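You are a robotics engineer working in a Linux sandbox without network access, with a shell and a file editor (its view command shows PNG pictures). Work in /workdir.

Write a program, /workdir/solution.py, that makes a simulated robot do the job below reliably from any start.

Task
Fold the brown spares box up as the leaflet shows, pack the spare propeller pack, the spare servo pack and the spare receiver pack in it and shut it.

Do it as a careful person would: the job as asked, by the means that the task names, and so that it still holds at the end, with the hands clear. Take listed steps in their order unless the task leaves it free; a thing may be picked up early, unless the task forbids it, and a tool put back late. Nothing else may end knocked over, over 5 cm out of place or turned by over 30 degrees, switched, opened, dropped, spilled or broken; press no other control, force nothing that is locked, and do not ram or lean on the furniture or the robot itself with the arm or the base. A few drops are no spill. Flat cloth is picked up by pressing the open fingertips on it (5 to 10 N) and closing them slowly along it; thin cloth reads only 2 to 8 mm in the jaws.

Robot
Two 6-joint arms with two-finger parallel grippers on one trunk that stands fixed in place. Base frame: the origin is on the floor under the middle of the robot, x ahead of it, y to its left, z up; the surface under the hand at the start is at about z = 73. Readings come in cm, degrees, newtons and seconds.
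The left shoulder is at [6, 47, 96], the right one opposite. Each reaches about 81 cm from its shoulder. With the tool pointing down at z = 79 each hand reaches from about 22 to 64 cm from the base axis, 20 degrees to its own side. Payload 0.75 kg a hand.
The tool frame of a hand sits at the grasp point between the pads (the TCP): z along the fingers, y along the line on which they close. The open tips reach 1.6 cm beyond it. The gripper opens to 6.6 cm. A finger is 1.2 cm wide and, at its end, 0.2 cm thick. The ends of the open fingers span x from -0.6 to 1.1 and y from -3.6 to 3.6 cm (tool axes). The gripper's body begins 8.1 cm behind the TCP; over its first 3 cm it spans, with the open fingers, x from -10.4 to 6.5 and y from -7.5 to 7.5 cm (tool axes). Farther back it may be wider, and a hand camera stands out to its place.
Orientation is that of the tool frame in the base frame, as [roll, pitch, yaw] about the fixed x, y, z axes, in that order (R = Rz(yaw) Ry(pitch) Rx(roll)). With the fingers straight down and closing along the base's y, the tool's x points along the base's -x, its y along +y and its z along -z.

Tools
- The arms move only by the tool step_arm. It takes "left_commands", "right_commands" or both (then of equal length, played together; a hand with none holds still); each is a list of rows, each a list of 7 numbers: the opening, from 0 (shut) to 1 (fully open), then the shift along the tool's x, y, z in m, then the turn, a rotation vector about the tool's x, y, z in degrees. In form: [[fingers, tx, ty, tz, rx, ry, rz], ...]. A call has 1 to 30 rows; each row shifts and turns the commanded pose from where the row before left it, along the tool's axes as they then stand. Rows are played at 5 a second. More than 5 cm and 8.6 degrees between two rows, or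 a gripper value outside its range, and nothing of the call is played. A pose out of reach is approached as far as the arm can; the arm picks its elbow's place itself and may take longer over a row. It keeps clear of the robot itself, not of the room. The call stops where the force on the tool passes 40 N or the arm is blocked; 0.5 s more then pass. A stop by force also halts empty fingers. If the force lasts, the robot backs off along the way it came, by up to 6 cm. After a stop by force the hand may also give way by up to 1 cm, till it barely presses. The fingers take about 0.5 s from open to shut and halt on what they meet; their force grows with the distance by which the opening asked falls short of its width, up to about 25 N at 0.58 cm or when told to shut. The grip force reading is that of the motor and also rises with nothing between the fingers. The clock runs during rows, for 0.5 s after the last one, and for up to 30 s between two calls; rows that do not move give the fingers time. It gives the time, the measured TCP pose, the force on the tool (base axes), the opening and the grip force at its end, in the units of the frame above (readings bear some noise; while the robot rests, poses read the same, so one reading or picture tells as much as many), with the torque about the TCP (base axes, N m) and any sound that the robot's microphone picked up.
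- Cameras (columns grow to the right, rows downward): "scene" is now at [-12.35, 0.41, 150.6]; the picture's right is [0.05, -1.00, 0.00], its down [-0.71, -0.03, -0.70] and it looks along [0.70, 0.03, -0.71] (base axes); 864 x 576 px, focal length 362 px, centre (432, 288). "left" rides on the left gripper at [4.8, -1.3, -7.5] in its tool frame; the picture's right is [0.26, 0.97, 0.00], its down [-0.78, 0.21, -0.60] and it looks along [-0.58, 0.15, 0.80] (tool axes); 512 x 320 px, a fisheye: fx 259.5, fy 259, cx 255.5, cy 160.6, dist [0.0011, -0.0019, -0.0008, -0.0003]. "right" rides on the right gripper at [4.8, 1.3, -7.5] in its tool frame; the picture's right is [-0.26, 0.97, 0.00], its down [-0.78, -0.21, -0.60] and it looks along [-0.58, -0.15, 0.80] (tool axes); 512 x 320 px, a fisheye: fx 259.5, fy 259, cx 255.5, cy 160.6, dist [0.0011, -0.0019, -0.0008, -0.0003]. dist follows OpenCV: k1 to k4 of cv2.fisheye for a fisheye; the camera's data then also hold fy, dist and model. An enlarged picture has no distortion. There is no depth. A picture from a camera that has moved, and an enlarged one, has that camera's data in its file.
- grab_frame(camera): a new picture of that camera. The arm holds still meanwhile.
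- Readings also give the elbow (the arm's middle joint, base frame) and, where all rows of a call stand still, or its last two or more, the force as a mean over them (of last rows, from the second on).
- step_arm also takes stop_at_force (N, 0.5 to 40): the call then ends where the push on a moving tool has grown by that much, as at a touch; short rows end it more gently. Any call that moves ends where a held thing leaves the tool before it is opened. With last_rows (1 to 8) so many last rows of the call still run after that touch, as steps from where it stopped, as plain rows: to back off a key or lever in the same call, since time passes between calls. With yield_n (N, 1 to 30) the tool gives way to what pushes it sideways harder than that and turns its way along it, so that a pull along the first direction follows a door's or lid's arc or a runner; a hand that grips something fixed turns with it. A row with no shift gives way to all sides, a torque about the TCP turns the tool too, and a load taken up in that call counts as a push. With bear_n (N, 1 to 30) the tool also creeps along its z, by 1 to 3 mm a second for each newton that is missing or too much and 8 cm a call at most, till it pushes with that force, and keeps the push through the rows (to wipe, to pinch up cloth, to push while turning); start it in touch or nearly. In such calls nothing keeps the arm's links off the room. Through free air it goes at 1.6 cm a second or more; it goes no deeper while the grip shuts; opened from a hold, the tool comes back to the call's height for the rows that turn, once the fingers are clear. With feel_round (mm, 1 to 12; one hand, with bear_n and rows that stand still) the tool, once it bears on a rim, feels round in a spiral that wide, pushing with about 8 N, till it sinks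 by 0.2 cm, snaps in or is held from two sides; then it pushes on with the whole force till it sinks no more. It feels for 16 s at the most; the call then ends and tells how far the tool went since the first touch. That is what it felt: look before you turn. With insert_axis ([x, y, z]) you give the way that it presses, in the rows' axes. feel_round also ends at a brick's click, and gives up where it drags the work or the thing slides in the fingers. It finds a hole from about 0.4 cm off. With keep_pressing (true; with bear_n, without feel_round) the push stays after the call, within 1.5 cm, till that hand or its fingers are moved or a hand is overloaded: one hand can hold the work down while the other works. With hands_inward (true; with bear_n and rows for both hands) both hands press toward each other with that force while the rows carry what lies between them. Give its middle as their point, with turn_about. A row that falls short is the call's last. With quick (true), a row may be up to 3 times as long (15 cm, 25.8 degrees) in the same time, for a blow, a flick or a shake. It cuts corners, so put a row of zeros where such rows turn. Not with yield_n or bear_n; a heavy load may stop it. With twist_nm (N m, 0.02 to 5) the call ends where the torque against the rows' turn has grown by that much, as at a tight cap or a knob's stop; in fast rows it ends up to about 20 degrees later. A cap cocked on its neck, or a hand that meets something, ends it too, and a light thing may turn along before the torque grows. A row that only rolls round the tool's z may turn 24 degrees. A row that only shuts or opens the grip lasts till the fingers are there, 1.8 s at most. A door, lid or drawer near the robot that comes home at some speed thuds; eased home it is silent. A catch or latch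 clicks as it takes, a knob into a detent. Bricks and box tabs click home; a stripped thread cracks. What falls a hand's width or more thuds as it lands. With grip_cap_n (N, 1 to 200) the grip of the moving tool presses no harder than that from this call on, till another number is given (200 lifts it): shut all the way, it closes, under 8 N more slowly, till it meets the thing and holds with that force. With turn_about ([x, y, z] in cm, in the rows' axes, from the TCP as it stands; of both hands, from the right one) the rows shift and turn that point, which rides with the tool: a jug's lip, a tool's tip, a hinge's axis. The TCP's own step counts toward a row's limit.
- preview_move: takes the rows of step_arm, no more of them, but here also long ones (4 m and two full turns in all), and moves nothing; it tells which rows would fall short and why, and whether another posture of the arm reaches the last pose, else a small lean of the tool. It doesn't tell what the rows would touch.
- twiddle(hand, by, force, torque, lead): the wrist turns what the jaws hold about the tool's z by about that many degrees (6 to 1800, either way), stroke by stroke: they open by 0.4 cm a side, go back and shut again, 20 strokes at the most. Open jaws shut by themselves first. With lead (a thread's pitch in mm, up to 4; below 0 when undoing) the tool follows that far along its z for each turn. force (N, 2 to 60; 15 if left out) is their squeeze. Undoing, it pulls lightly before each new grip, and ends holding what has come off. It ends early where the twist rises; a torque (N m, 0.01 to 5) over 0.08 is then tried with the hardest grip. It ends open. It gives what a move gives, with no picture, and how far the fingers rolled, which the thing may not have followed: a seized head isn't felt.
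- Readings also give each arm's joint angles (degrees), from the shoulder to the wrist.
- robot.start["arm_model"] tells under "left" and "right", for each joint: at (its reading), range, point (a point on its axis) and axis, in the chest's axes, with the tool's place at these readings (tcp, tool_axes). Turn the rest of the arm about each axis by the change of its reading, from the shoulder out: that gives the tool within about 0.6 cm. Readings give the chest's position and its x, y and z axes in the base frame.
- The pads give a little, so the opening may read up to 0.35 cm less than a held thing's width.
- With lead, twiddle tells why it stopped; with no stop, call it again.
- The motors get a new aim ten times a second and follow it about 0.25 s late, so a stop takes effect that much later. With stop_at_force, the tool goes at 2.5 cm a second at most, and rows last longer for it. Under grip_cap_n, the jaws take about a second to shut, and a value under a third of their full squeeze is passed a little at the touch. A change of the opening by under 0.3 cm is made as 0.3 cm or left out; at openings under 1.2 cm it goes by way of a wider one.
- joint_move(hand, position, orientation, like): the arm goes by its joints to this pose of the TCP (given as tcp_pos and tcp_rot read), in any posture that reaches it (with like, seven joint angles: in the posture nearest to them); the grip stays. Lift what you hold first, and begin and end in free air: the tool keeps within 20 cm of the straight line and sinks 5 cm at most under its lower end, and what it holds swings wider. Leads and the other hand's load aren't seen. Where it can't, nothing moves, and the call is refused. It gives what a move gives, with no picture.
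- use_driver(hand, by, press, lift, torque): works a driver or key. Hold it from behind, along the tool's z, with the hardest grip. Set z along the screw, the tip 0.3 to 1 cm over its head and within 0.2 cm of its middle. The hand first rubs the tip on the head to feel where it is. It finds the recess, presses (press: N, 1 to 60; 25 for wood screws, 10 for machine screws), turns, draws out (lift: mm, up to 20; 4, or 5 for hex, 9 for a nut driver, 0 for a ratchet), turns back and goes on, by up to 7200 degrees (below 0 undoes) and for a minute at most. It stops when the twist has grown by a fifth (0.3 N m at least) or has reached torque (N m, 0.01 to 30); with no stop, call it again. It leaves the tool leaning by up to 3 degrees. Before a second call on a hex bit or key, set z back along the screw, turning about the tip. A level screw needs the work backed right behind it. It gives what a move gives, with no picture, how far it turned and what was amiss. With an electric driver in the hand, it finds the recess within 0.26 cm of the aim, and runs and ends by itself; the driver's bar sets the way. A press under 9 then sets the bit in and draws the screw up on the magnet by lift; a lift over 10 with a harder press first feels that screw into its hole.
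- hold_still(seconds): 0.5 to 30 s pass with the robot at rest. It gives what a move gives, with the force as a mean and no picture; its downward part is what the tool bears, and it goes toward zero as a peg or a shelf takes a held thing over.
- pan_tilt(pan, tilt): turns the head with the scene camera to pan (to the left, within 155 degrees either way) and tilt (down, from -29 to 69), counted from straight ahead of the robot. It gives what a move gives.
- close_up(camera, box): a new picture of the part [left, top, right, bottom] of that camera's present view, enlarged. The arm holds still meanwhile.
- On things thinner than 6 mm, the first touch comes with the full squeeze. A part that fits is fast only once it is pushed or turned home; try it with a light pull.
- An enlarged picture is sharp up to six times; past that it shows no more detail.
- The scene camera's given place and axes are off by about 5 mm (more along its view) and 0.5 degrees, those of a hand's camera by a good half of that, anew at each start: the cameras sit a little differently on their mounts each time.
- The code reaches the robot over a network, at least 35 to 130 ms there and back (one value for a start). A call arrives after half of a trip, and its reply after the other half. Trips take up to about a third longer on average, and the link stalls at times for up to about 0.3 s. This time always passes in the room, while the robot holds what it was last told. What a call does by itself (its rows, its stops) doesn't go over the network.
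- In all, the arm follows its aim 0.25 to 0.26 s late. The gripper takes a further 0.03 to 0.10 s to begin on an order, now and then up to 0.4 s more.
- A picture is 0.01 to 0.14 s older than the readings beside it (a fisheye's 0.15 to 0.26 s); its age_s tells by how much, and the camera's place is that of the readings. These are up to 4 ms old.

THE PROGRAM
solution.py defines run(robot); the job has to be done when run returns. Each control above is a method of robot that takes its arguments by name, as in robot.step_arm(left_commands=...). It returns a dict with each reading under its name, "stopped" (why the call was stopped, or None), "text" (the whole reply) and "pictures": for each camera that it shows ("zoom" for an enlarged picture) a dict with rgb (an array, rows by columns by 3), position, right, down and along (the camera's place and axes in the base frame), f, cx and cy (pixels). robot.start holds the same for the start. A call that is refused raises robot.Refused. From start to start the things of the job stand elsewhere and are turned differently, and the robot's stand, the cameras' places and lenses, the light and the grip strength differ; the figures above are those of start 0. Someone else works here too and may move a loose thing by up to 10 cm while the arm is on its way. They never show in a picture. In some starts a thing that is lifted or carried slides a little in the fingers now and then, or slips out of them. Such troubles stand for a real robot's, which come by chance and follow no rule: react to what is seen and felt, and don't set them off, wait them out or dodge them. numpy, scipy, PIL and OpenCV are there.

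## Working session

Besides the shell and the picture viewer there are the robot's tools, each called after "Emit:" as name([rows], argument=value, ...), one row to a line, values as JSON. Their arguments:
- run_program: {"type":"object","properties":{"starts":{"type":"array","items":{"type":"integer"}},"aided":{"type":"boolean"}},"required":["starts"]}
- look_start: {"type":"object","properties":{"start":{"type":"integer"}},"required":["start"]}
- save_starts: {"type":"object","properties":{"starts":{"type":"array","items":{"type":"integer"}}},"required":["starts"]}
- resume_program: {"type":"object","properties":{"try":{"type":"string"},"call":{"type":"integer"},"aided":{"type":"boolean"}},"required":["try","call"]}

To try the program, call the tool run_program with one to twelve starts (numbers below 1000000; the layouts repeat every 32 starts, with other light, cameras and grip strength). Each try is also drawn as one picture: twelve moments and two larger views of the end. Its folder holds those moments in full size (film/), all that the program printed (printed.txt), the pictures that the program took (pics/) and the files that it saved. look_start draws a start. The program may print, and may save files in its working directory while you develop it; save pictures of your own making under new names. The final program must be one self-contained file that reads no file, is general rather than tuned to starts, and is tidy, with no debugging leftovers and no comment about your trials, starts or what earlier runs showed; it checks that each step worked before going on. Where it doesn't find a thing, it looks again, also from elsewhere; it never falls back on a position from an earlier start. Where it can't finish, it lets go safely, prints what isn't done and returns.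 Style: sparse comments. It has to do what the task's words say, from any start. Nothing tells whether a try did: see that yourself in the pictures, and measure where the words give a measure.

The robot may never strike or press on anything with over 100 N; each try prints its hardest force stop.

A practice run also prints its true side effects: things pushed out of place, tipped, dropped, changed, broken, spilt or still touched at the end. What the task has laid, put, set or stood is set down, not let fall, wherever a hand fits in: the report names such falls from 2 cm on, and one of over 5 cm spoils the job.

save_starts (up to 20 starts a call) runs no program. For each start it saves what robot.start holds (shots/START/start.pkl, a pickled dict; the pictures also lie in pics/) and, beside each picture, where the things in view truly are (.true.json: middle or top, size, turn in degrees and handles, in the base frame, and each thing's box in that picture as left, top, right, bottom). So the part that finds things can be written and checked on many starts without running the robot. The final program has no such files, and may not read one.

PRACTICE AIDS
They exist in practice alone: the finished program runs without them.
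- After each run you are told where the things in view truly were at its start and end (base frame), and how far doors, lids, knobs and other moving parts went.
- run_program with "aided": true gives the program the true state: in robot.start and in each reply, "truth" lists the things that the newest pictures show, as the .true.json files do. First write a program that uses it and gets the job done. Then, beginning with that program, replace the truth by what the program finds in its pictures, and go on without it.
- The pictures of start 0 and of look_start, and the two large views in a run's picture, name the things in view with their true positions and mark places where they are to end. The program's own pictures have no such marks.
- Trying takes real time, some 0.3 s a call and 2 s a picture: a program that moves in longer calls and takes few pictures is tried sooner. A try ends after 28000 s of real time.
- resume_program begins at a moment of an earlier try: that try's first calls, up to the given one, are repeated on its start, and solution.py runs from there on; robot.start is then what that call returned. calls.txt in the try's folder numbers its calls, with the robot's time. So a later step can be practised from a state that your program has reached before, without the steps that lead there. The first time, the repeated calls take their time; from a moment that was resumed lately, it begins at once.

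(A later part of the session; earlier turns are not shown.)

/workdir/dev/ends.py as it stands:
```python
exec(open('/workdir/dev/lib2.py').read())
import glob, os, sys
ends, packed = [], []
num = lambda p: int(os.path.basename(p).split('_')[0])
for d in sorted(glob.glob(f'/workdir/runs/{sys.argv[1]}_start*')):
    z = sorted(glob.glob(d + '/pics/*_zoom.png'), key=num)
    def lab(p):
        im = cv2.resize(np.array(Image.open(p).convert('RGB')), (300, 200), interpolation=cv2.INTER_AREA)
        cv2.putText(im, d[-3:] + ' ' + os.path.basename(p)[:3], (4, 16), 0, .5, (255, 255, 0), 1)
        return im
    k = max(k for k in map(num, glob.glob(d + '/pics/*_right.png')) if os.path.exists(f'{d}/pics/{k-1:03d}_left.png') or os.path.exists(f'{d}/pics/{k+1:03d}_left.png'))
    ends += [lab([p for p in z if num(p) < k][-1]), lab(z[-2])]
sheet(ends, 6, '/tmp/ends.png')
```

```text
truly, at the start (base frame, cm): brown spares box middle [41.5, 14.7, 73.1], turned -179.0 degrees; spare propeller pack middle [37.7, -25.4, 73.9], turned -24.0 degrees; brown spares box inside top [41.5, 14.5, 73.3], turned -179.0 degrees; spare servo pack middle [43.3, 43.6, 74.0], turned 52.0 degrees; spare receiver pack middle [56.4, 39.0, 74.0], turned -160.0 degrees; brown spares box inner wall middle [41.2, 31.5, 73.1], turned to 0.0 degrees (shut 90.0, open 0.0); brown spares box right back ear middle [30.7, 3.0, 73.1], turned to 0.0 degrees (shut 90.0, open 0.0); brown spares box wall top middle [41.3, 28.9, 73.1], turned to -0.0 degrees (shut 90.0, open 0.0); brown spares box right lid wing middle [31.9, -8.3, 73.1], turned to 0.0 degrees (shut 90.0, open 0.0); brown spares box back wall middle [41.7, 3.2, 73.1], turned to -0.0 degrees (shut 90.0, open 0.0); brown spares box lid middle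 [41.9, -7.8, 73.1], turned to 0.0 degrees (shut 90.0, open 0.0); brown spares box front wall middle [41.3, 26.2, 73.1], turned to -0.0 degrees (shut 90.0, open 0.0); brown spares box right front ear middle [30.3, 26.2, 73.1], turned to -0.0 degrees (shut 90.0, open 0.0); brown spares box right side middle [30.5, 14.5, 73.1], turned to 0.0 degrees (shut 90.0, open 0.0); brown spares box left lid wing middle [51.9, -8.0, 73.1], turned to 0.0 degrees (shut 90.0, open 0.0); brown spares box left front ear middle [52.3, 26.6, 73.1], turned to -0.0 degrees (shut 90.0, open 0.0)
truly, at the end (base frame, cm): brown spares box middle [37.5, 3.8, 73.1], turned 172.0 degrees; brown spares box inside top [37.5, 3.6, 73.3], turned 172.0 degrees; brown spares box right front ear middle [33.1, 13.4, 75.5], turned to 89.6 degrees (shut 90.0, open 0.0); brown spares box wall top middle [38.7, 12.6, 77.9], turned to 86.2 degrees (shut 90.0, open 0.0); brown spares box front wall middle [38.8, 12.9, 75.5], turned to 89.4 degrees (shut 90.0, open 0.0); brown spares box inner wall middle [38.7, 12.2, 75.6], turned to 92.9 degrees (shut 90.0, open 0.0); brown spares box lid flap middle [38.6, 11.8, 75.7], turned to 86.2 degrees (shut 90.0, open 0.0)
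truly, parts that move: brown spares box inner wall turns from 90 (shut) to 0 (open) degrees: 0 at the start, 0 to 107.1 on the way, 92.9 at the end; brown spares box right back ear turns from 90 (shut) to 0 (open) degrees: 0 at the start, -43 to 159.2 on the way, 89.4 at the end; brown spares box wall top turns from 90 (shut) to 0 (open) degrees: -0 at the start, -0 to 92 on the way, 86.2 at the end; brown spares box right lid wing turns from 90 (shut) to 0 (open) degrees: 0 at the start, -0.2 to 154.1 on the way, 91.9 at the end; brown spares box back wall turns from 90 (shut) to 0 (open) degrees: -0 at the start, -0.9 to 90.6 on the way, 87.4 at the end; brown spares box lid turns from 90 (shut) to 0 (open) degrees: 0 at the start, -7.1 to 93.5 on the way, 93.5 at the end; brown spares box front wall turns from 90 (shut) to 0 (open) degrees: -0 at the start, -0 to 90.6 on the way, 89.4 at the end; brown spares box right front ear turns from 90 (shut) to 0 (open) degrees: -0 at the start, -43 to 159.6 on the way, 89.6 at the end
The box is folded, packed and shut.

start 437: the program ran to its end; ended at 892 s after 478 calls; force stops 0; side effects: none; picture: runs/138_start437/film.png
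truly, at the start (base frame, cm): brown spares box middle [39.3, -5.2, 73.1], turned 171.0 degrees; spare propeller pack middle [45.4, -44.9, 73.9], turned -157.0 degrees; brown spares box inside top [39.3, -5.4, 73.3], turned 171.0 degrees; spare servo pack middle [31.5, 32.0, 74.0], turned 8.0 degrees; spare receiver pack middle [35.4, 22.4, 74.0], turned -11.0 degrees; brown spares box inner wall middle [42.0, 11.4, 73.1], turned to 0.0 degrees (shut 90.0, open 0.0); brown spares box back wall middle [37.6, -16.6, 73.1], turned to -0.0 degrees (shut 90.0, open 0.0); brown spares box wall top middle [41.6, 8.8, 73.1], turned to -0.0 degrees (shut 90.0, open 0.0); brown spares box front wall middle [41.1, 6.2, 73.1], turned to -0.0 degrees (shut 90.0, open 0.0); brown spares box right front ear middle [30.3, 8.1, 73.1], turned to -0.0 degrees (shut 90.0, open 0.0); brown spares box lid middle [35.8, -27.5, 73.1], turned to 0.0 degrees (shut 90.0, open 0.0); brown spares box left back ear middle [48.4, -18.3, 73.1], turned to 0.0 degrees (shut 90.0, open 0.0); brown spares box right back ear middle [26.7, -14.8, 73.1], turned to 0.0 degrees (shut 90.0, open 0.0); brown spares box left lid wing middle [45.7, -29.3, 73.1], turned to 0.0 degrees (shut 90.0, open 0.0); brown spares box right lid wing middle [25.9, -26.2, 73.1], turned to 0.0 degrees (shut 90.0, open 0.0); brown spares box left front ear middle [52.0, 4.7, 73.1], turned to -0.0 degrees (shut 90.0, open 0.0)
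truly, at the end (base frame, cm): brown spares box middle [37.1, 4.4, 73.1], turned 173.0 degrees; brown spares box inside top [37.1, 4.2, 73.3], turned 173.0 degrees; brown spares box right front ear middle [32.5, 13.9, 75.5], turned to 89.6 degrees (shut 90.0, open 0.0); brown spares box wall top middle [38.2, 13.2, 77.9], turned to 84.3 degrees (shut 90.0, open 0.0); brown spares box front wall middle [38.2, 13.5, 75.5], turned to 89.4 degrees (shut 90.0, open 0.0); brown spares box inner wall middle [38.1, 12.8, 75.6], turned to 94.7 degrees (shut 90.0, open 0.0); brown spares box lid flap middle [38.1, 12.3, 75.4], turned to 85.4 degrees (shut 90.0, open 0.0); brown spares box right side middle [28.5, 5.4, 75.5], turned to 89.9 degrees (shut 90.0, open 0.0)
truly, parts that move: brown spares box inner wall turns from 90 (shut) to 0 (open) degrees: 0 at the start, 0 to 108.3 on the way, 94.7 at the end; brown spares box back wall turns from 90 (shut) to 0 (open) degrees: -0 at the start, -0.1 to 90.6 on the way, 87.4 at the end; brown spares box wall top turns from 90 (shut) to 0 (open) degrees: -0 at the start, -0 to 88 on the way, 84.3 at the end; brown spares box front wall turns from 90 (shut) to 0 (open) degrees: -0 at the start, -0 to 90.6 on the way, 89.4 at the end; brown spares box right front ear turns from 90 (shut) to 0 (open) degrees: -0 at the start, -37.5 to 159.6 on the way, 89.6 at the end; brown spares box lid turns from 90 (shut) to 0 (open) degrees: 0 at the start, -6.8 to 94.3 on the way, 94.3 at the end; brown spares box left back ear turns from 90 (shut) to 0 (open) degrees: 0 at the start, -37 to 159 on the way, 89.5 at the end; brown spares box right back ear turns from 90 (shut) to 0 (open) degrees: 0 at the start, -37.4 to 159.6 on the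 way, 89.4 at the end
The box is folded, packed and shut.
```

```bash
cd /workdir && python3 dev/ends.py 138
```

```text
(no output)
```

View /tmp/ends.png

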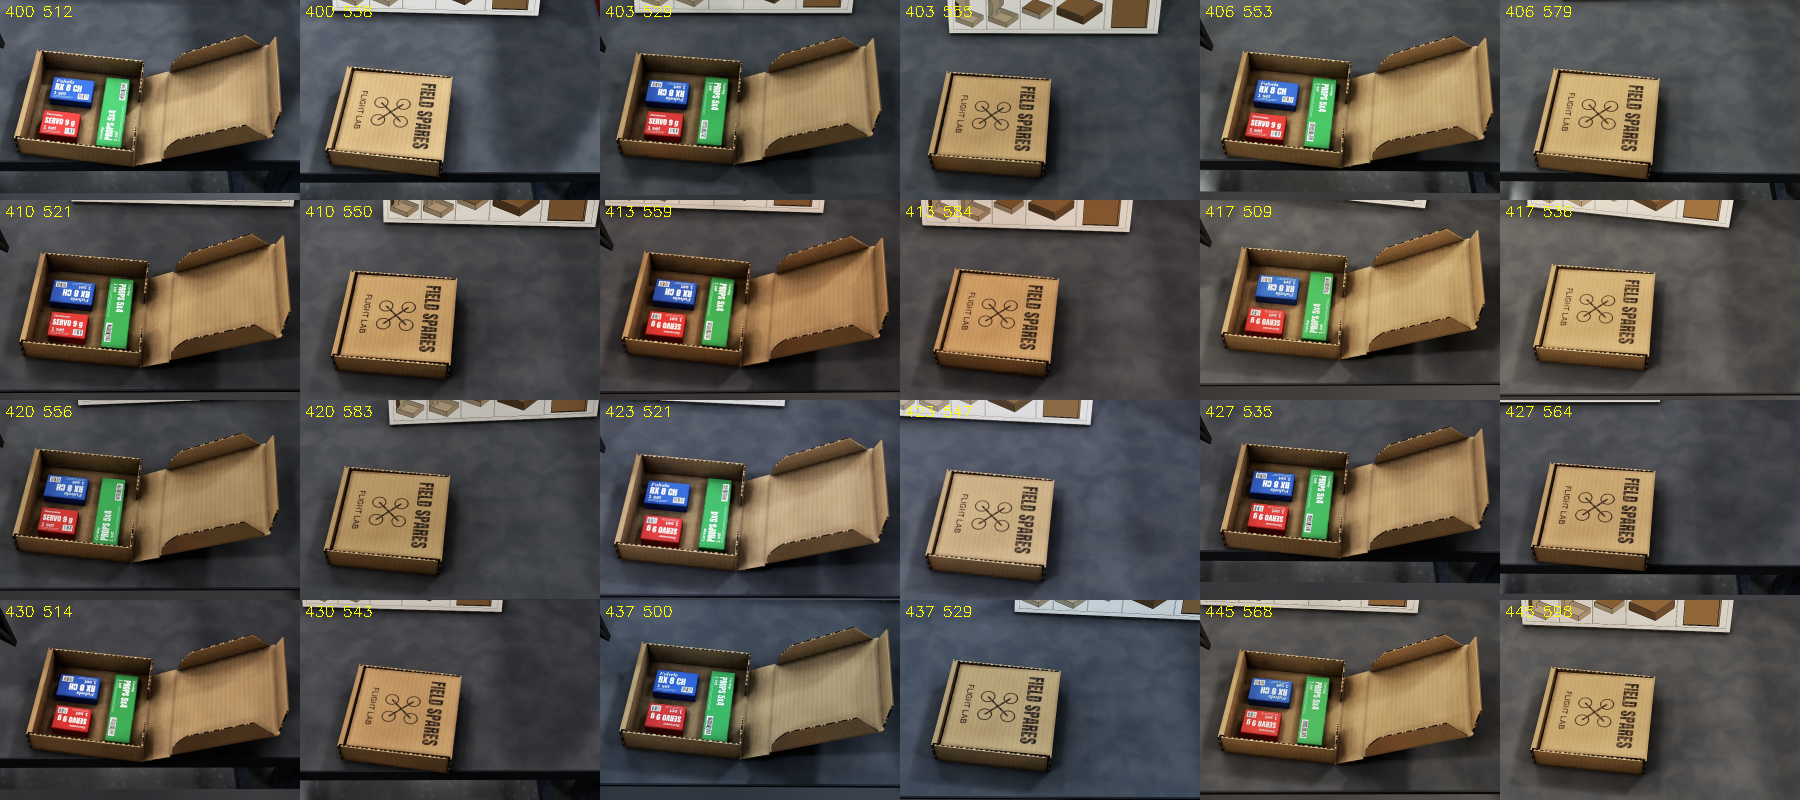

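Emit:
run_program(starts=[448,450,451,453,454,456,457,458,460,461,463,465])

```text
start 448: the program ran to its end; ended at 941 s after 506 calls; force stops 0; side effects: none; picture: runs/139_start448/film.png
truly, at the start (base frame, cm): brown spares box middle [49.1, 5.0, 73.1], turned 174.0 degrees; spare propeller pack middle [37.2, -32.2, 73.9], turned 152.0 degrees; brown spares box inside top [49.1, 4.8, 73.3], turned 174.0 degrees; spare servo pack middle [36.1, 38.9, 74.0], turned -114.0 degrees; spare receiver pack middle [63.4, 33.6, 74.0], turned 33.0 degrees; brown spares box right back ear middle [37.0, -5.3, 73.1], turned to 0.0 degrees (shut 90.0, open 0.0); brown spares box right lid wing middle [36.7, -16.7, 73.1], turned to 0.0 degrees (shut 90.0, open 0.0); brown spares box right front ear middle [39.4, 17.8, 73.1], turned to -0.0 degrees (shut 90.0, open 0.0); brown spares box right side middle [38.1, 6.2, 73.1], turned to 0.0 degrees (shut 90.0, open 0.0); brown spares box inner wall middle [50.8, 21.8, 73.1], turned to 0.0 degrees (shut 90.0, open 0.0); brown spares box wall top middle [50.6, 19.2, 73.1], turned to -0.0 degrees (shut 90.0, open 0.0); brown spares box front wall middle [50.3, 16.5, 73.1], turned to -0.0 degrees (shut 90.0, open 0.0); brown spares box back wall middle [47.9, -6.5, 73.1], turned to -0.0 degrees (shut 90.0, open 0.0); brown spares box lid middle [46.8, -17.4, 73.1], turned to 0.0 degrees (shut 90.0, open 0.0); brown spares box left front ear middle [61.3, 15.5, 73.1], turned to -0.0 degrees (shut 90.0, open 0.0); brown spares box lid flap middle [45.7, -27.9, 73.1], turned to 0.0 degrees (shut 90.0, open 0.0)
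truly, at the end (base frame, cm): brown spares box middle [37.3, 4.0, 73.1], turned 172.0 degrees; brown spares box inside top [37.2, 3.8, 73.3], turned 172.0 degrees; brown spares box wall top middle [38.5, 12.7, 77.9], turned to 86.5 degrees (shut 90.0, open 0.0); brown spares box front wall middle [38.5, 13.1, 75.5], turned to 89.4 degrees (shut 90.0, open 0.0); brown spares box inner wall middle [38.4, 12.4, 75.6], turned to 92.6 degrees (shut 90.0, open 0.0); brown spares box lid flap middle [38.4, 11.9, 75.4], turned to 85.5 degrees (shut 90.0, open 0.0)
truly, parts that move: brown spares box right back ear turns from 90 (shut) to 0 (open) degrees: 0 at the start, -36.5 to 159 on the way, 89.4 at the end; brown spares box right lid wing turns from 90 (shut) to 0 (open) degrees: 0 at the start, 0 to 153 on the way, 91.4 at the end; brown spares box right front ear turns from 90 (shut) to 0 (open) degrees: -0 at the start, -36.6 to 160.3 on the way, 89.6 at the end; brown spares box right side turns from 90 (shut) to 0 (open) degrees: 0 at the start, 0 to 149.2 on the way, 90.1 at the end; brown spares box inner wall turns from 90 (shut) to 0 (open) degrees: 0 at the start, 0 to 103.9 on the way, 92.6 at the end; brown spares box wall top turns from 90 (shut) to 0 (open) degrees: -0 at the start, -0 to 95.6 on the way, 86.5 at the end; brown spares box front wall turns from 90 (shut) to 0 (open) degrees: -0 at the start, -0 to 90.6 on the way, 89.4 at the end; brown spares box back wall turns from 90 (shut) to 0 (open) degrees: -0 at the start, -0.3 to 90.6 on the way, 87.4 at the end
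The box is folded, packed and shut.

start 450: the program ran to its end; ended at 890 s after 477 calls; force stops 0; side effects: none; picture: runs/139_start450/film.png
truly, at the start (base frame, cm): brown spares box middle [38.3, 6.2, 73.1], turned -179.0 degrees; spare propeller pack middle [46.5, -38.0, 73.9], turned -42.0 degrees; brown spares box inside top [38.3, 6.0, 73.3], turned -179.0 degrees; spare servo pack middle [47.6, 32.6, 74.0], turned 152.0 degrees; spare receiver pack middle [58.7, 33.4, 74.0], turned -3.0 degrees; brown spares box inner wall middle [38.0, 23.1, 73.1], turned to 0.0 degrees (shut 90.0, open 0.0); brown spares box wall top middle [38.1, 20.4, 73.1], turned to -0.0 degrees (shut 90.0, open 0.0); brown spares box front wall middle [38.1, 17.7, 73.1], turned to -0.0 degrees (shut 90.0, open 0.0); brown spares box right front ear middle [27.1, 17.8, 73.1], turned to -0.0 degrees (shut 90.0, open 0.0); brown spares box left front ear middle [49.1, 18.2, 73.1], turned to -0.0 degrees (shut 90.0, open 0.0); brown spares box right back ear middle [27.5, -5.5, 73.1], turned to 0.0 degrees (shut 90.0, open 0.0); brown spares box right side middle [27.3, 6.0, 73.1], turned to 0.0 degrees (shut 90.0, open 0.0); brown spares box back wall middle [38.5, -5.3, 73.1], turned to -0.0 degrees (shut 90.0, open 0.0); brown spares box right lid wing middle [28.7, -16.8, 73.1], turned to 0.0 degrees (shut 90.0, open 0.0); brown spares box left side middle [49.3, 6.4, 73.1], turned to 0.0 degrees (shut 90.0, open 0.0); brown spares box lid middle [38.7, -16.3, 73.1], turned to 0.0 degrees (shut 90.0, open 0.0)
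truly, at the end (base frame, cm): brown spares box middle [36.8, 3.7, 73.1], turned 172.0 degrees; brown spares box inside top [36.8, 3.5, 73.3], turned 172.0 degrees; brown spares box wall top middle [38.1, 12.4, 77.9], turned to 84.3 degrees (shut 90.0, open 0.0); brown spares box front wall middle [38.1, 12.8, 75.5], turned to 89.4 degrees (shut 90.0, open 0.0); brown spares box inner wall middle [38.0, 12.1, 75.6], turned to 94.8 degrees (shut 90.0, open 0.0); brown spares box lid flap middle [38.0, 11.6, 75.4], turned to 85.5 degrees (shut 90.0, open 0.0)
truly, parts that move: brown spares box inner wall turns from 90 (shut) to 0 (open) degrees: 0 at the start, 0 to 108.9 on the way, 94.8 at the end; brown spares box wall top turns from 90 (shut) to 0 (open) degrees: -0 at the start, -0 to 91.3 on the way, 84.3 at the end; brown spares box front wall turns from 90 (shut) to 0 (open) degrees: -0 at the start, -0 to 90.6 on the way, 89.4 at the end; brown spares box right front ear turns from 90 (shut) to 0 (open) degrees: -0 at the start, -35.7 to 159.4 on the way, 89.6 at the end; brown spares box left front ear turns from 90 (shut) to 0 (open) degrees: -0 at the start, -31.5 to 159.8 on the way, 89.6 at the end; brown spares box right back ear turns from 90 (shut) to 0 (open) degrees: 0 at the start, -35.6 to 159 on the way, 89.4 at the end; brown spares box right side turns from 90 (shut) to 0 (open) degrees: 0 at the start, 0 to 148.9 on the way, 90.4 at the end; brown spares box back wall turns from 90 (shut) to 0 (open) degrees: -0 at the start, -0.1 to 90.6 on the way, 87.4 at the end
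The box is folded, packed and shut.

start 451: the program ran to its end; ended at 956 s after 503 calls; force stops 0; side effects: none; picture: runs/139_start451/film.png
truly, at the start (base frame, cm): brown spares box middle [45.8, -3.4, 73.1], turned 170.0 degrees; spare propeller pack middle [37.9, -44.9, 73.9], turned -85.0 degrees; brown spares box inside top [45.8, -3.6, 73.3], turned 170.0 degrees; spare servo pack middle [35.3, 30.6, 74.0], turned -88.0 degrees; spare receiver pack middle [63.0, 29.0, 74.0], turned -71.0 degrees; brown spares box right front ear middle [37.1, 10.1, 73.1], turned to -0.0 degrees (shut 90.0, open 0.0); brown spares box inner wall middle [48.9, 13.2, 73.1], turned to 0.0 degrees (shut 90.0, open 0.0); brown spares box wall top middle [48.4, 10.6, 73.1], turned to -0.0 degrees (shut 90.0, open 0.0); brown spares box front wall middle [47.9, 7.9, 73.1], turned to -0.0 degrees (shut 90.0, open 0.0); brown spares box right lid wing middle [31.9, -24.1, 73.1], turned to 0.0 degrees (shut 90.0, open 0.0); brown spares box right back ear middle [33.0, -12.7, 73.1], turned to 0.0 degrees (shut 90.0, open 0.0); brown spares box lid middle [41.8, -25.6, 73.1], turned to 0.0 degrees (shut 90.0, open 0.0); brown spares box back wall middle [43.8, -14.7, 73.1], turned to -0.0 degrees (shut 90.0, open 0.0); brown spares box right side middle [35.0, -1.4, 73.1], turned to 0.0 degrees (shut 90.0, open 0.0); brown spares box lid flap middle [39.9, -35.9, 73.1], turned to 0.0 degrees (shut 90.0, open 0.0); brown spares box left lid wing middle [51.6, -27.7, 73.1], turned to 0.0 degrees (shut 90.0, open 0.0)
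truly, at the end (base frame, cm): brown spares box middle [37.2, 3.5, 73.1], turned 172.0 degrees; brown spares box inside top [37.2, 3.3, 73.3], turned 172.0 degrees; brown spares box wall top middle [38.4, 12.2, 77.9], turned to 83.7 degrees (shut 90.0, open 0.0); brown spares box front wall middle [38.5, 12.5, 75.5], turned to 89.4 degrees (shut 90.0, open 0.0); brown spares box inner wall middle [38.4, 11.8, 75.6], turned to 95.4 degrees (shut 90.0, open 0.0); brown spares box lid flap middle [38.3, 11.4, 75.4], turned to 85.4 degrees (shut 90.0, open 0.0)
truly, parts that move: brown spares box right front ear turns from 90 (shut) to 0 (open) degrees: -0 at the start, -38.2 to 160.1 on the way, 89.6 at the end; brown spares box inner wall turns from 90 (shut) to 0 (open) degrees: 0 at the start, 0 to 106.6 on the way, 95.4 at the end; brown spares box wall top turns from 90 (shut) to 0 (open) degrees: -0 at the start, -0 to 92.7 on the way, 83.7 at the end; brown spares box front wall turns from 90 (shut) to 0 (open) degrees: -0 at the start, -0 to 90.6 on the way, 89.4 at the end; brown spares box right lid wing turns from 90 (shut) to 0 (open) degrees: 0 at the start, 0 to 154.1 on the way, 92.1 at the end; brown spares box right back ear turns from 90 (shut) to 0 (open) degrees: 0 at the start, -38.2 to 159.8 on the way, 89.4 at the end; brown spares box lid turns from 90 (shut) to 0 (open) degrees: 0 at the start, -6.6 to 94.3 on the way, 94.3 at the end; brown spares box back wall turns from 90 (shut) to 0 (open) degrees: -0 at the start, -0.4 to 90.6 on the way, 87.4 at the end
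The box is folded, packed and shut.

start 453: the program ran to its end; ended at 931 s after 524 calls; force stops 0; side effects: none; picture: runs/139_start453/film.png
truly, at the start (base frame, cm): brown spares box middle [47.0, 7.8, 73.1], turned 153.0 degrees; spare propeller pack middle [55.0, -29.5, 73.9], turned 85.0 degrees; brown spares box inside top [46.9, 7.6, 73.3], turned 153.0 degrees; spare servo pack middle [43.6, 37.8, 74.0], turned -170.0 degrees; spare receiver pack middle [34.1, 28.4, 74.0], turned 25.0 degrees; brown spares box right front ear middle [42.6, 23.2, 73.1], turned to -0.0 degrees (shut 90.0, open 0.0); brown spares box right side middle [37.2, 12.8, 73.1], turned to 0.0 degrees (shut 90.0, open 0.0); brown spares box wall top middle [53.5, 20.4, 73.1], turned to -0.0 degrees (shut 90.0, open 0.0); brown spares box inner wall middle [54.7, 22.8, 73.1], turned to 0.0 degrees (shut 90.0, open 0.0); brown spares box front wall middle [52.3, 18.0, 73.1], turned to -0.0 degrees (shut 90.0, open 0.0); brown spares box right lid wing middle [27.6, -8.0, 73.1], turned to 0.0 degrees (shut 90.0, open 0.0); brown spares box right back ear middle [32.0, 2.6, 73.1], turned to 0.0 degrees (shut 90.0, open 0.0); brown spares box lid middle [36.7, -12.3, 73.1], turned to 0.0 degrees (shut 90.0, open 0.0); brown spares box back wall middle [41.7, -2.5, 73.1], turned to -0.0 degrees (shut 90.0, open 0.0); brown spares box lid flap middle [31.9, -21.6, 73.1], turned to 0.0 degrees (shut 90.0, open 0.0); brown spares box left front ear middle [62.2, 13.2, 73.1], turned to -0.0 degrees (shut 90.0, open 0.0)
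truly, at the end (base frame, cm): brown spares box middle [37.1, 4.4, 73.1], turned 173.0 degrees; brown spares box inside top [37.1, 4.2, 73.3], turned 173.0 degrees; brown spares box wall top middle [38.2, 13.2, 77.9], turned to 83.9 degrees (shut 90.0, open 0.0); brown spares box front wall middle [38.2, 13.5, 75.5], turned to 89.4 degrees (shut 90.0, open 0.0); brown spares box inner wall middle [38.1, 12.8, 75.6], turned to 95.2 degrees (shut 90.0, open 0.0); brown spares box lid flap middle [38.1, 12.3, 75.4], turned to 85.4 degrees (shut 90.0, open 0.0)
truly, parts that move: brown spares box right front ear turns from 90 (shut) to 0 (open) degrees: -0 at the start, -55.9 to 159.1 on the way, 89.6 at the end; brown spares box right side turns from 90 (shut) to 0 (open) degrees: 0 at the start, 0 to 154.4 on the way, 90.3 at the end; brown spares box wall top turns from 90 (shut) to 0 (open) degrees: -0 at the start, -0 to 89.1 on the way, 83.9 at the end; brown spares box inner wall turns from 90 (shut) to 0 (open) degrees: 0 at the start, 0 to 110.7 on the way, 95.2 at the end; brown spares box front wall turns from 90 (shut) to 0 (open) degrees: -0 at the start, -0 to 90.6 on the way, 89.4 at the end; brown spares box right lid wing turns from 90 (shut) to 0 (open) degrees: 0 at the start, -0.1 to 154.6 on the way, 92.4 at the end; brown spares box right back ear turns from 90 (shut) to 0 (open) degrees: 0 at the start, -55.8 to 159.1 on the way, 89.4 at the end; brown spares box lid turns from 90 (shut) to 0 (open) degrees: 0 at the start, -7.1 to 94.3 on the way, 94.3 at the end
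The box is folded, packed and shut.

start 454: the program ran to its end; ended at 890 s after 478 calls; force stops 0; side effects: none; picture: runs/139_start454/film.png
truly, at the start (base frame, cm): brown spares box middle [43.1, 7.1, 73.1], turned 164.0 degrees; spare propeller pack middle [47.2, -44.8, 73.9], turned -28.0 degrees; brown spares box inside top [43.1, 6.9, 73.3], turned 164.0 degrees; spare servo pack middle [66.7, 30.4, 74.0], turned 92.0 degrees; spare receiver pack middle [45.7, 32.5, 74.0], turned 8.0 degrees; brown spares box lid middle [37.0, -14.6, 73.1], turned to 0.0 degrees (shut 90.0, open 0.0); brown spares box back wall middle [40.0, -4.0, 73.1], turned to -0.0 degrees (shut 90.0, open 0.0); brown spares box right lid wing middle [27.3, -12.2, 73.1], turned to 0.0 degrees (shut 90.0, open 0.0); brown spares box right back ear middle [29.4, -1.0, 73.1], turned to 0.0 degrees (shut 90.0, open 0.0); brown spares box right front ear middle [35.8, 21.4, 73.1], turned to -0.0 degrees (shut 90.0, open 0.0); brown spares box right side middle [32.5, 10.1, 73.1], turned to 0.0 degrees (shut 90.0, open 0.0); brown spares box left lid wing middle [46.6, -17.6, 73.1], turned to 0.0 degrees (shut 90.0, open 0.0); brown spares box lid flap middle [34.1, -24.7, 73.1], turned to 0.0 degrees (shut 90.0, open 0.0); brown spares box left back ear middle [50.6, -7.0, 73.1], turned to 0.0 degrees (shut 90.0, open 0.0); brown spares box front wall middle [46.3, 18.2, 73.1], turned to -0.0 degrees (shut 90.0, open 0.0); brown spares box wall top middle [47.0, 20.8, 73.1], turned to -0.0 degrees (shut 90.0, open 0.0)
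truly, at the end (base frame, cm): brown spares box middle [37.1, 3.8, 73.1], turned 173.0 degrees; brown spares box inside top [37.1, 3.6, 73.3], turned 173.0 degrees; brown spares box right front ear middle [32.5, 13.2, 75.5], turned to 89.6 degrees (shut 90.0, open 0.0); brown spares box wall top middle [38.2, 12.5, 77.9], turned to 86.7 degrees (shut 90.0, open 0.0); brown spares box front wall middle [38.2, 12.9, 75.5], turned to 89.4 degrees (shut 90.0, open 0.0); brown spares box inner wall middle [38.1, 12.2, 75.6], turned to 92.4 degrees (shut 90.0, open 0.0); brown spares box lid flap middle [38.1, 11.7, 75.4], turned to 85.4 degrees (shut 90.0, open 0.0)
truly, parts that move: brown spares box lid turns from 90 (shut) to 0 (open) degrees: 0 at the start, -6.5 to 94.3 on the way, 94.3 at the end; brown spares box back wall turns from 90 (shut) to 0 (open) degrees: -0 at the start, -0.3 to 90.6 on the way, 87.4 at the end; brown spares box right lid wing turns from 90 (shut) to 0 (open) degrees: 0 at the start, -0.2 to 155.6 on the way, 92.9 at the end; brown spares box right back ear turns from 90 (shut) to 0 (open) degrees: 0 at the start, -30 to 159.2 on the way, 89.4 at the end; brown spares box right front ear turns from 90 (shut) to 0 (open) degrees: -0 at the start, -30 to 158.4 on the way, 89.6 at the end; brown spares box right side turns from 90 (shut) to 0 (open) degrees: 0 at the start, 0 to 147.5 on the way, 89.6 at the end; brown spares box left lid wing turns from 90 (shut) to 0 (open) degrees: 0 at the start, 0 to 151.7 on the way, 90.8 at the end; brown spares box lid flap turns from 90 (shut) to 0 (open) degrees: 0 at the start, -65.6 to 108.6 on the way, 85.4 at the end
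The box is folded, packed and shut.

start 456: the program ran to its end; ended at 903 s after 480 calls; force stops 0; side effects: none; picture: runs/139_start456/film.png
truly, at the start (base frame, cm): brown spares box middle [51.4, 0.9, 73.1], turned -178.0 degrees; spare propeller pack middle [41.4, -40.6, 73.9], turned 21.0 degrees; brown spares box inside top [51.4, 0.7, 73.3], turned -178.0 degrees; spare servo pack middle [44.9, 26.6, 74.0], turned 97.0 degrees; spare receiver pack middle [58.3, 34.3, 74.0], turned 79.0 degrees; brown spares box right back ear middle [40.9, -11.1, 73.1], turned to 0.0 degrees (shut 90.0, open 0.0); brown spares box right side middle [40.4, 0.4, 73.1], turned to 0.0 degrees (shut 90.0, open 0.0); brown spares box right front ear middle [39.9, 12.1, 73.1], turned to -0.0 degrees (shut 90.0, open 0.0); brown spares box right lid wing middle [42.4, -22.4, 73.1], turned to 0.0 degrees (shut 90.0, open 0.0); brown spares box back wall middle [51.9, -10.7, 73.1], turned to -0.0 degrees (shut 90.0, open 0.0); brown spares box lid middle [52.4, -21.6, 73.1], turned to 0.0 degrees (shut 90.0, open 0.0); brown spares box wall top middle [50.8, 15.1, 73.1], turned to -0.0 degrees (shut 90.0, open 0.0); brown spares box inner wall middle [50.7, 17.7, 73.1], turned to 0.0 degrees (shut 90.0, open 0.0); brown spares box front wall middle [50.9, 12.4, 73.1], turned to -0.0 degrees (shut 90.0, open 0.0); brown spares box left back ear middle [62.9, -10.1, 73.1], turned to 0.0 degrees (shut 90.0, open 0.0); brown spares box left side middle [62.4, 1.3, 73.1], turned to 0.0 degrees (shut 90.0, open 0.0)
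truly, at the end (base frame, cm): brown spares box middle [36.9, 3.7, 73.1], turned 172.0 degrees; brown spares box inside top [36.9, 3.6, 73.3], turned 172.0 degrees; brown spares box wall top middle [38.2, 12.5, 77.9], turned to 85.2 degrees (shut 90.0, open 0.0); brown spares box front wall middle [38.3, 12.8, 75.5], turned to 89.4 degrees (shut 90.0, open 0.0); brown spares box inner wall middle [38.2, 12.1, 75.6], turned to 93.9 degrees (shut 90.0, open 0.0); brown spares box lid flap middle [38.1, 11.7, 75.3], turned to 85.0 degrees (shut 90.0, open 0.0)
truly, parts that move: brown spares box right back ear turns from 90 (shut) to 0 (open) degrees: 0 at the start, -35.9 to 159.8 on the way, 89.4 at the end; brown spares box right side turns from 90 (shut) to 0 (open) degrees: 0 at the start, 0 to 148.9 on the way, 90.1 at the end; brown spares box right front ear turns from 90 (shut) to 0 (open) degrees: -0 at the start, -36 to 160.4 on the way, 89.6 at the end; brown spares box right lid wing turns from 90 (shut) to 0 (open) degrees: 0 at the start, 0 to 154.6 on the way, 92.2 at the end; brown spares box back wall turns from 90 (shut) to 0 (open) degrees: -0 at the start, -0.4 to 90.6 on the way, 87.5 at the end; brown spares box lid turns from 90 (shut) to 0 (open) degrees: 0 at the start, -7.1 to 94.7 on the way, 94.7 at the end; brown spares box wall top turns from 90 (shut) to 0 (open) degrees: -0 at the start, -0 to 89.9 on the way, 85.2 at the end; brown spares box inner wall turns from 90 (shut) to 0 (open) degrees: 0 at the start, 0 to 110.5 on the way, 93.9 at the end
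The box is folded, packed and shut.

start 457: the program ran to its end; ended at 954 s after 526 calls; force stops 1, the hardest at 40 N; side effects: none; picture: runs/139_start457/film.png
truly, at the start (base frame, cm): brown spares box middle [40.5, 2.8, 73.1], turned -161.0 degrees; spare propeller pack middle [35.0, -36.8, 73.9], turned -148.0 degrees; brown spares box inside top [40.6, 2.6, 73.3], turned -161.0 degrees; spare servo pack middle [35.5, 31.8, 74.0], turned -163.0 degrees; spare receiver pack middle [44.6, 28.6, 74.0], turned -12.0 degrees; brown spares box right back ear middle [34.0, -11.7, 73.1], turned to 0.0 degrees (shut 90.0, open 0.0); brown spares box right side middle [30.1, -0.9, 73.1], turned to 0.0 degrees (shut 90.0, open 0.0); brown spares box back wall middle [44.4, -8.1, 73.1], turned to -0.0 degrees (shut 90.0, open 0.0); brown spares box right lid wing middle [38.7, -22.1, 73.1], turned to 0.0 degrees (shut 90.0, open 0.0); brown spares box lid middle [48.1, -18.4, 73.1], turned to 0.0 degrees (shut 90.0, open 0.0); brown spares box inner wall middle [34.9, 18.7, 73.1], turned to 0.0 degrees (shut 90.0, open 0.0); brown spares box wall top middle [35.8, 16.2, 73.1], turned to -0.0 degrees (shut 90.0, open 0.0); brown spares box left back ear middle [54.7, -4.4, 73.1], turned to 0.0 degrees (shut 90.0, open 0.0); brown spares box right front ear middle [26.2, 10.2, 73.1], turned to -0.0 degrees (shut 90.0, open 0.0); brown spares box front wall middle [36.7, 13.7, 73.1], turned to -0.0 degrees (shut 90.0, open 0.0); brown spares box left front ear middle [47.0, 17.5, 73.1], turned to -0.0 degrees (shut 90.0, open 0.0)
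truly, at the end (base frame, cm): brown spares box middle [37.1, 3.8, 73.1], turned 173.0 degrees; brown spares box inside top [37.0, 3.6, 73.3], turned 173.0 degrees; brown spares box right front ear middle [32.5, 13.3, 75.5], turned to 89.6 degrees (shut 90.0, open 0.0); brown spares box wall top middle [38.1, 12.6, 77.9], turned to 84.0 degrees (shut 90.0, open 0.0); brown spares box front wall middle [38.2, 12.9, 75.5], turned to 89.4 degrees (shut 90.0, open 0.0); brown spares box inner wall middle [38.1, 12.2, 75.6], turned to 95.1 degrees (shut 90.0, open 0.0); brown spares box lid flap middle [38.0, 11.7, 75.4], turned to 85.4 degrees (shut 90.0, open 0.0)
truly, parts that move: brown spares box right back ear turns from 90 (shut) to 0 (open) degrees: 0 at the start, -29.6 to 159.2 on the way, 89.4 at the end; brown spares box right side turns from 90 (shut) to 0 (open) degrees: 0 at the start, 0 to 147.4 on the way, 89.9 at the end; brown spares box back wall turns from 90 (shut) to 0 (open) degrees: -0 at the start, -0.4 to 90.6 on the way, 87.5 at the end; brown spares box right lid wing turns from 90 (shut) to 0 (open) degrees: 0 at the start, 0 to 156.2 on the way, 93.5 at the end; brown spares box lid turns from 90 (shut) to 0 (open) degrees: 0 at the start, -7 to 94.3 on the way, 94.3 at the end; brown spares box inner wall turns from 90 (shut) to 0 (open) degrees: 0 at the start, -0.4 to 110.6 on the way, 95.1 at the end; brown spares box wall top turns from 90 (shut) to 0 (open) degrees: -0 at the start, -0 to 90.3 on the way, 84 at the end; brown spares box left back ear turns from 90 (shut) to 0 (open) degrees: 0 at the start, -39 to 158 on the way, 89.6 at the end
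fold up the right side: stopped in row 8 (right hand): the force on the tool passed its limit at 40 N (the readings are from after the stop); the commanded pose is now the measured one
The box is folded, packed and shut.

start 458: the program ran to its end; ended at 897 s after 486 calls; force stops 0; side effects: none; picture: runs/139_start458/film.png
truly, at the start (base frame, cm): brown spares box middle [36.4, 16.9, 73.1], turned -178.0 degrees; spare propeller pack middle [36.6, -31.2, 73.9], turned -150.0 degrees; brown spares box inside top [36.4, 16.7, 73.3], turned -178.0 degrees; spare servo pack middle [32.2, 42.9, 74.0], turned 57.0 degrees; spare receiver pack middle [53.1, 39.2, 74.0], turned 140.0 degrees; brown spares box inner wall middle [35.9, 33.7, 73.1], turned to 0.0 degrees (shut 90.0, open 0.0); brown spares box back wall middle [36.7, 5.3, 73.1], turned to -0.0 degrees (shut 90.0, open 0.0); brown spares box wall top middle [36.0, 31.1, 73.1], turned to -0.0 degrees (shut 90.0, open 0.0); brown spares box lid middle [37.1, -5.6, 73.1], turned to 0.0 degrees (shut 90.0, open 0.0); brown spares box right back ear middle [25.8, 5.1, 73.1], turned to 0.0 degrees (shut 90.0, open 0.0); brown spares box right lid wing middle [27.1, -6.3, 73.1], turned to 0.0 degrees (shut 90.0, open 0.0); brown spares box front wall middle [36.1, 28.4, 73.1], turned to -0.0 degrees (shut 90.0, open 0.0); brown spares box left front ear middle [47.1, 28.9, 73.1], turned to -0.0 degrees (shut 90.0, open 0.0); brown spares box left lid wing middle [47.1, -5.7, 73.1], turned to 0.0 degrees (shut 90.0, open 0.0); brown spares box left back ear middle [47.7, 5.7, 73.1], turned to 0.0 degrees (shut 90.0, open 0.0); brown spares box right front ear middle [25.1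, 28.3, 73.1], turned to -0.0 degrees (shut 90.0, open 0.0)
truly, at the end (base frame, cm): brown spares box middle [36.4, 4.1, 73.1], turned 172.0 degrees; brown spares box inside top [36.4, 4.0, 73.3], turned 172.0 degrees; brown spares box wall top middle [37.7, 12.9, 77.9], turned to 86.4 degrees (shut 90.0, open 0.0); brown spares box front wall middle [37.8, 13.2, 75.5], turned to 89.4 degrees (shut 90.0, open 0.0); brown spares box inner wall middle [37.7, 12.5, 75.6], turned to 92.8 degrees (shut 90.0, open 0.0); brown spares box lid flap middle [37.6, 12.1, 75.4], turned to 85.2 degrees (shut 90.0, open 0.0)
truly, parts that move: brown spares box inner wall turns from 90 (shut) to 0 (open) degrees: 0 at the start, 0 to 109.1 on the way, 92.8 at the end; brown spares box back wall turns from 90 (shut) to 0 (open) degrees: -0 at the start, -0.4 to 90.6 on the way, 87.4 at the end; brown spares box wall top turns from 90 (shut) to 0 (open) degrees: -0 at the start, -0 to 89.5 on the way, 86.4 at the end; brown spares box lid turns from 90 (shut) to 0 (open) degrees: 0 at the start, -7.3 to 94.4 on the way, 94.4 at the end; brown spares box right back ear turns from 90 (shut) to 0 (open) degrees: 0 at the start, -43.4 to 159.3 on the way, 89.4 at the end; brown spares box right lid wing turns from 90 (shut) to 0 (open) degrees: 0 at the start, -0.3 to 153.8 on the way, 91.9 at the end; brown spares box front wall turns from 90 (shut) to 0 (open) degrees: -0 at the start, -0 to 90.6 on the way, 89.4 at the end; brown spares box left front ear turns from 90 (shut) to 0 (open) degrees: -0 at the start, -49.6 to 158.8 on the way, 89.6 at the end
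The box is folded, packed and shut.

start 460: the program ran to its end; ended at 907 s after 484 calls; force stops 0; side effects: none; picture: runs/139_start460/film.png
truly, at the start (base frame, cm): brown spares box middle [39.9, 4.0, 73.1], turned -171.0 degrees; spare propeller pack middle [29.8, -36.2, 73.9], turned -48.0 degrees; brown spares box inside top [39.9, 3.8, 73.3], turned -171.0 degrees; spare servo pack middle [31.8, 29.0, 74.0], turned -126.0 degrees; spare receiver pack middle [32.4, 38.7, 74.0], turned 62.0 degrees; brown spares box inner wall middle [37.2, 20.6, 73.1], turned to 0.0 degrees (shut 90.0, open 0.0); brown spares box wall top middle [37.6, 18.0, 73.1], turned to -0.0 degrees (shut 90.0, open 0.0); brown spares box front wall middle [38.0, 15.3, 73.1], turned to -0.0 degrees (shut 90.0, open 0.0); brown spares box right front ear middle [27.1, 13.8, 73.1], turned to -0.0 degrees (shut 90.0, open 0.0); brown spares box left front ear middle [48.8, 17.3, 73.1], turned to -0.0 degrees (shut 90.0, open 0.0); brown spares box right side middle [29.0, 2.2, 73.1], turned to 0.0 degrees (shut 90.0, open 0.0); brown spares box right back ear middle [30.8, -9.1, 73.1], turned to 0.0 degrees (shut 90.0, open 0.0); brown spares box left side middle [50.7, 5.7, 73.1], turned to 0.0 degrees (shut 90.0, open 0.0); brown spares box back wall middle [41.7, -7.4, 73.1], turned to -0.0 degrees (shut 90.0, open 0.0); brown spares box right lid wing middle [33.6, -20.2, 73.1], turned to 0.0 degrees (shut 90.0, open 0.0); brown spares box lid middle [43.5, -18.3, 73.1], turned to 0.0 degrees (shut 90.0, open 0.0)
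truly, at the end (base frame, cm): brown spares box middle [37.2, 4.1, 73.1], turned 174.0 degrees; brown spares box inside top [37.1, 3.9, 73.3], turned 174.0 degrees; brown spares box wall top middle [38.1, 12.9, 77.9], turned to 85.5 degrees (shut 90.0, open 0.0); brown spares box front wall middle [38.2, 13.2, 75.5], turned to 89.4 degrees (shut 90.0, open 0.0); brown spares box inner wall middle [38.1, 12.5, 75.6], turned to 93.7 degrees (shut 90.0, open 0.0); brown spares box lid flap middle [38.0, 12.0, 75.4], turned to 85.3 degrees (shut 90.0, open 0.0); brown spares box right side middle [28.6, 5.0, 75.5], turned to 90.2 degrees (shut 90.0, open 0.0)
truly, parts that move: brown spares box inner wall turns from 90 (shut) to 0 (open) degrees: 0 at the start, 0 to 108.5 on the way, 93.7 at the end; brown spares box wall top turns from 90 (shut) to 0 (open) degrees: -0 at the start, -0 to 95 on the way, 85.5 at the end; brown spares box front wall turns from 90 (shut) to 0 (open) degrees: -0 at the start, -0.1 to 90.6 on the way, 89.4 at the end; brown spares box right front ear turns from 90 (shut) to 0 (open) degrees: -0 at the start, -42.6 to 159.4 on the way, 89.6 at the end; brown spares box left front ear turns from 90 (shut) to 0 (open) degrees: -0 at the start, -36.3 to 160 on the way, 89.6 at the end; brown spares box right side turns from 90 (shut) to 0 (open) degrees: 0 at the start, 0 to 150.7 on the way, 90.2 at the end; brown spares box right back ear turns from 90 (shut) to 0 (open) degrees: 0 at the start, -42.5 to 158.8 on the way, 89.4 at the end; brown spares box left side turns from 90 (shut) to 0 (open) degrees: 0 at the start, 0 to 149.1 on the way, 90.5 at the end
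The box is folded, packed and shut.

start 461: the program ran to its end; ended at 893 s after 498 calls; force stops 0; side effects: none; picture: runs/139_start461/film.png
truly, at the start (base frame, cm): brown spares box middle [46.0, 5.9, 73.1], turned 173.0 degrees; spare propeller pack middle [40.7, -37.5, 73.9], turned -62.0 degrees; brown spares box inside top [46.0, 5.7, 73.3], turned 173.0 degrees; spare servo pack middle [37.5, 33.3, 74.0], turned -78.0 degrees; spare receiver pack middle [55.9, 35.5, 74.0], turned 129.0 degrees; brown spares box right back ear middle [33.7, -4.2, 73.1], turned to 0.0 degrees (shut 90.0, open 0.0); brown spares box right lid wing middle [33.4, -15.7, 73.1], turned to 0.0 degrees (shut 90.0, open 0.0); brown spares box back wall middle [44.7, -5.6, 73.1], turned to -0.0 degrees (shut 90.0, open 0.0); brown spares box right side middle [35.0, 7.1, 73.1], turned to 0.0 degrees (shut 90.0, open 0.0); brown spares box lid middle [43.4, -16.5, 73.1], turned to 0.0 degrees (shut 90.0, open 0.0); brown spares box right front ear middle [36.4, 18.8, 73.1], turned to -0.0 degrees (shut 90.0, open 0.0); brown spares box left back ear middle [55.6, -6.8, 73.1], turned to 0.0 degrees (shut 90.0, open 0.0); brown spares box left lid wing middle [53.3, -18.0, 73.1], turned to 0.0 degrees (shut 90.0, open 0.0); brown spares box lid flap middle [42.2, -27.0, 73.1], turned to 0.0 degrees (shut 90.0, open 0.0); brown spares box left side middle [56.9, 4.6, 73.1], turned to 0.0 degrees (shut 90.0, open 0.0); brown spares box front wall middle [47.3, 17.3, 73.1], turned to -0.0 degrees (shut 90.0, open 0.0)
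truly, at the end (base frame, cm): brown spares box middle [37.3, 4.0, 73.1], turned 173.0 degrees; brown spares box inside top [37.3, 3.8, 73.3], turned 173.0 degrees; brown spares box right front ear middle [32.7, 13.5, 75.5], turned to 89.6 degrees (shut 90.0, open 0.0); brown spares box wall top middle [38.4, 12.8, 77.9], turned to 82.7 degrees (shut 90.0, open 0.0); brown spares box front wall middle [38.4, 13.1, 75.5], turned to 89.4 degrees (shut 90.0, open 0.0); brown spares box inner wall middle [38.3, 12.4, 75.6], turned to 96.3 degrees (shut 90.0, open 0.0); brown spares box lid flap middle [38.3, 11.9, 75.4], turned to 85.5 degrees (shut 90.0, open 0.0)
truly, parts that move: brown spares box right back ear turns from 90 (shut) to 0 (open) degrees: 0 at the start, -40.7 to 159.6 on the way, 89.4 at the end; brown spares box right lid wing turns from 90 (shut) to 0 (open) degrees: 0 at the start, -0.4 to 154.7 on the way, 92.2 at the end; brown spares box back wall turns from 90 (shut) to 0 (open) degrees: -0 at the start, -0.3 to 90.6 on the way, 87.4 at the end; brown spares box right side turns from 90 (shut) to 0 (open) degrees: 0 at the start, 0 to 150.3 on the way, 89.6 at the end; brown spares box lid turns from 90 (shut) to 0 (open) degrees: 0 at the start, -7.2 to 94.2 on the way, 94.2 at the end; brown spares box right front ear turns from 90 (shut) to 0 (open) degrees: -0 at the start, -40.8 to 160 on the way, 89.6 at the end; brown spares box left back ear turns from 90 (shut) to 0 (open) degrees: 0 at the start, -33.6 to 158.3 on the way, 89.4 at the end; brown spares box left lid wing turns from 90 (shut) to 0 (open) degrees: 0 at the start, 0 to 153.8 on the way, 91.8 at the end
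The box is folded, packed and shut.

start 463: the program ran to its end; ended at 917 s after 486 calls; force stops 0; side effects: none; picture: runs/139_start463/film.png
truly, at the start (base frame, cm): brown spares box middle [41.1, 14.0, 73.1], turned -172.0 degrees; spare propeller pack middle [50.9, -26.5, 73.9], turned -162.0 degrees; brown spares box inside top [41.2, 13.8, 73.3], turned -172.0 degrees; spare servo pack middle [56.8, 33.7, 74.0], turned 95.0 degrees; spare receiver pack middle [44.8, 43.8, 74.0], turned 141.0 degrees; brown spares box right back ear middle [31.8, 1.1, 73.1], turned to 0.0 degrees (shut 90.0, open 0.0); brown spares box right lid wing middle [34.3, -10.0, 73.1], turned to 0.0 degrees (shut 90.0, open 0.0); brown spares box back wall middle [42.7, 2.6, 73.1], turned to -0.0 degrees (shut 90.0, open 0.0); brown spares box lid middle [44.2, -8.3, 73.1], turned to 0.0 degrees (shut 90.0, open 0.0); brown spares box right side middle [30.2, 12.5, 73.1], turned to 0.0 degrees (shut 90.0, open 0.0); brown spares box lid flap middle [45.7, -18.8, 73.1], turned to 0.0 degrees (shut 90.0, open 0.0); brown spares box left lid wing middle [54.2, -7.3, 73.1], turned to 0.0 degrees (shut 90.0, open 0.0); brown spares box left back ear middle [53.6, 4.1, 73.1], turned to 0.0 degrees (shut 90.0, open 0.0); brown spares box inner wall middle [38.8, 30.7, 73.1], turned to 0.0 degrees (shut 90.0, open 0.0); brown spares box wall top middle [39.2, 28.1, 73.1], turned to -0.0 degrees (shut 90.0, open 0.0); brown spares box left side middle [52.0, 15.5, 73.1], turned to 0.0 degrees (shut 90.0, open 0.0)
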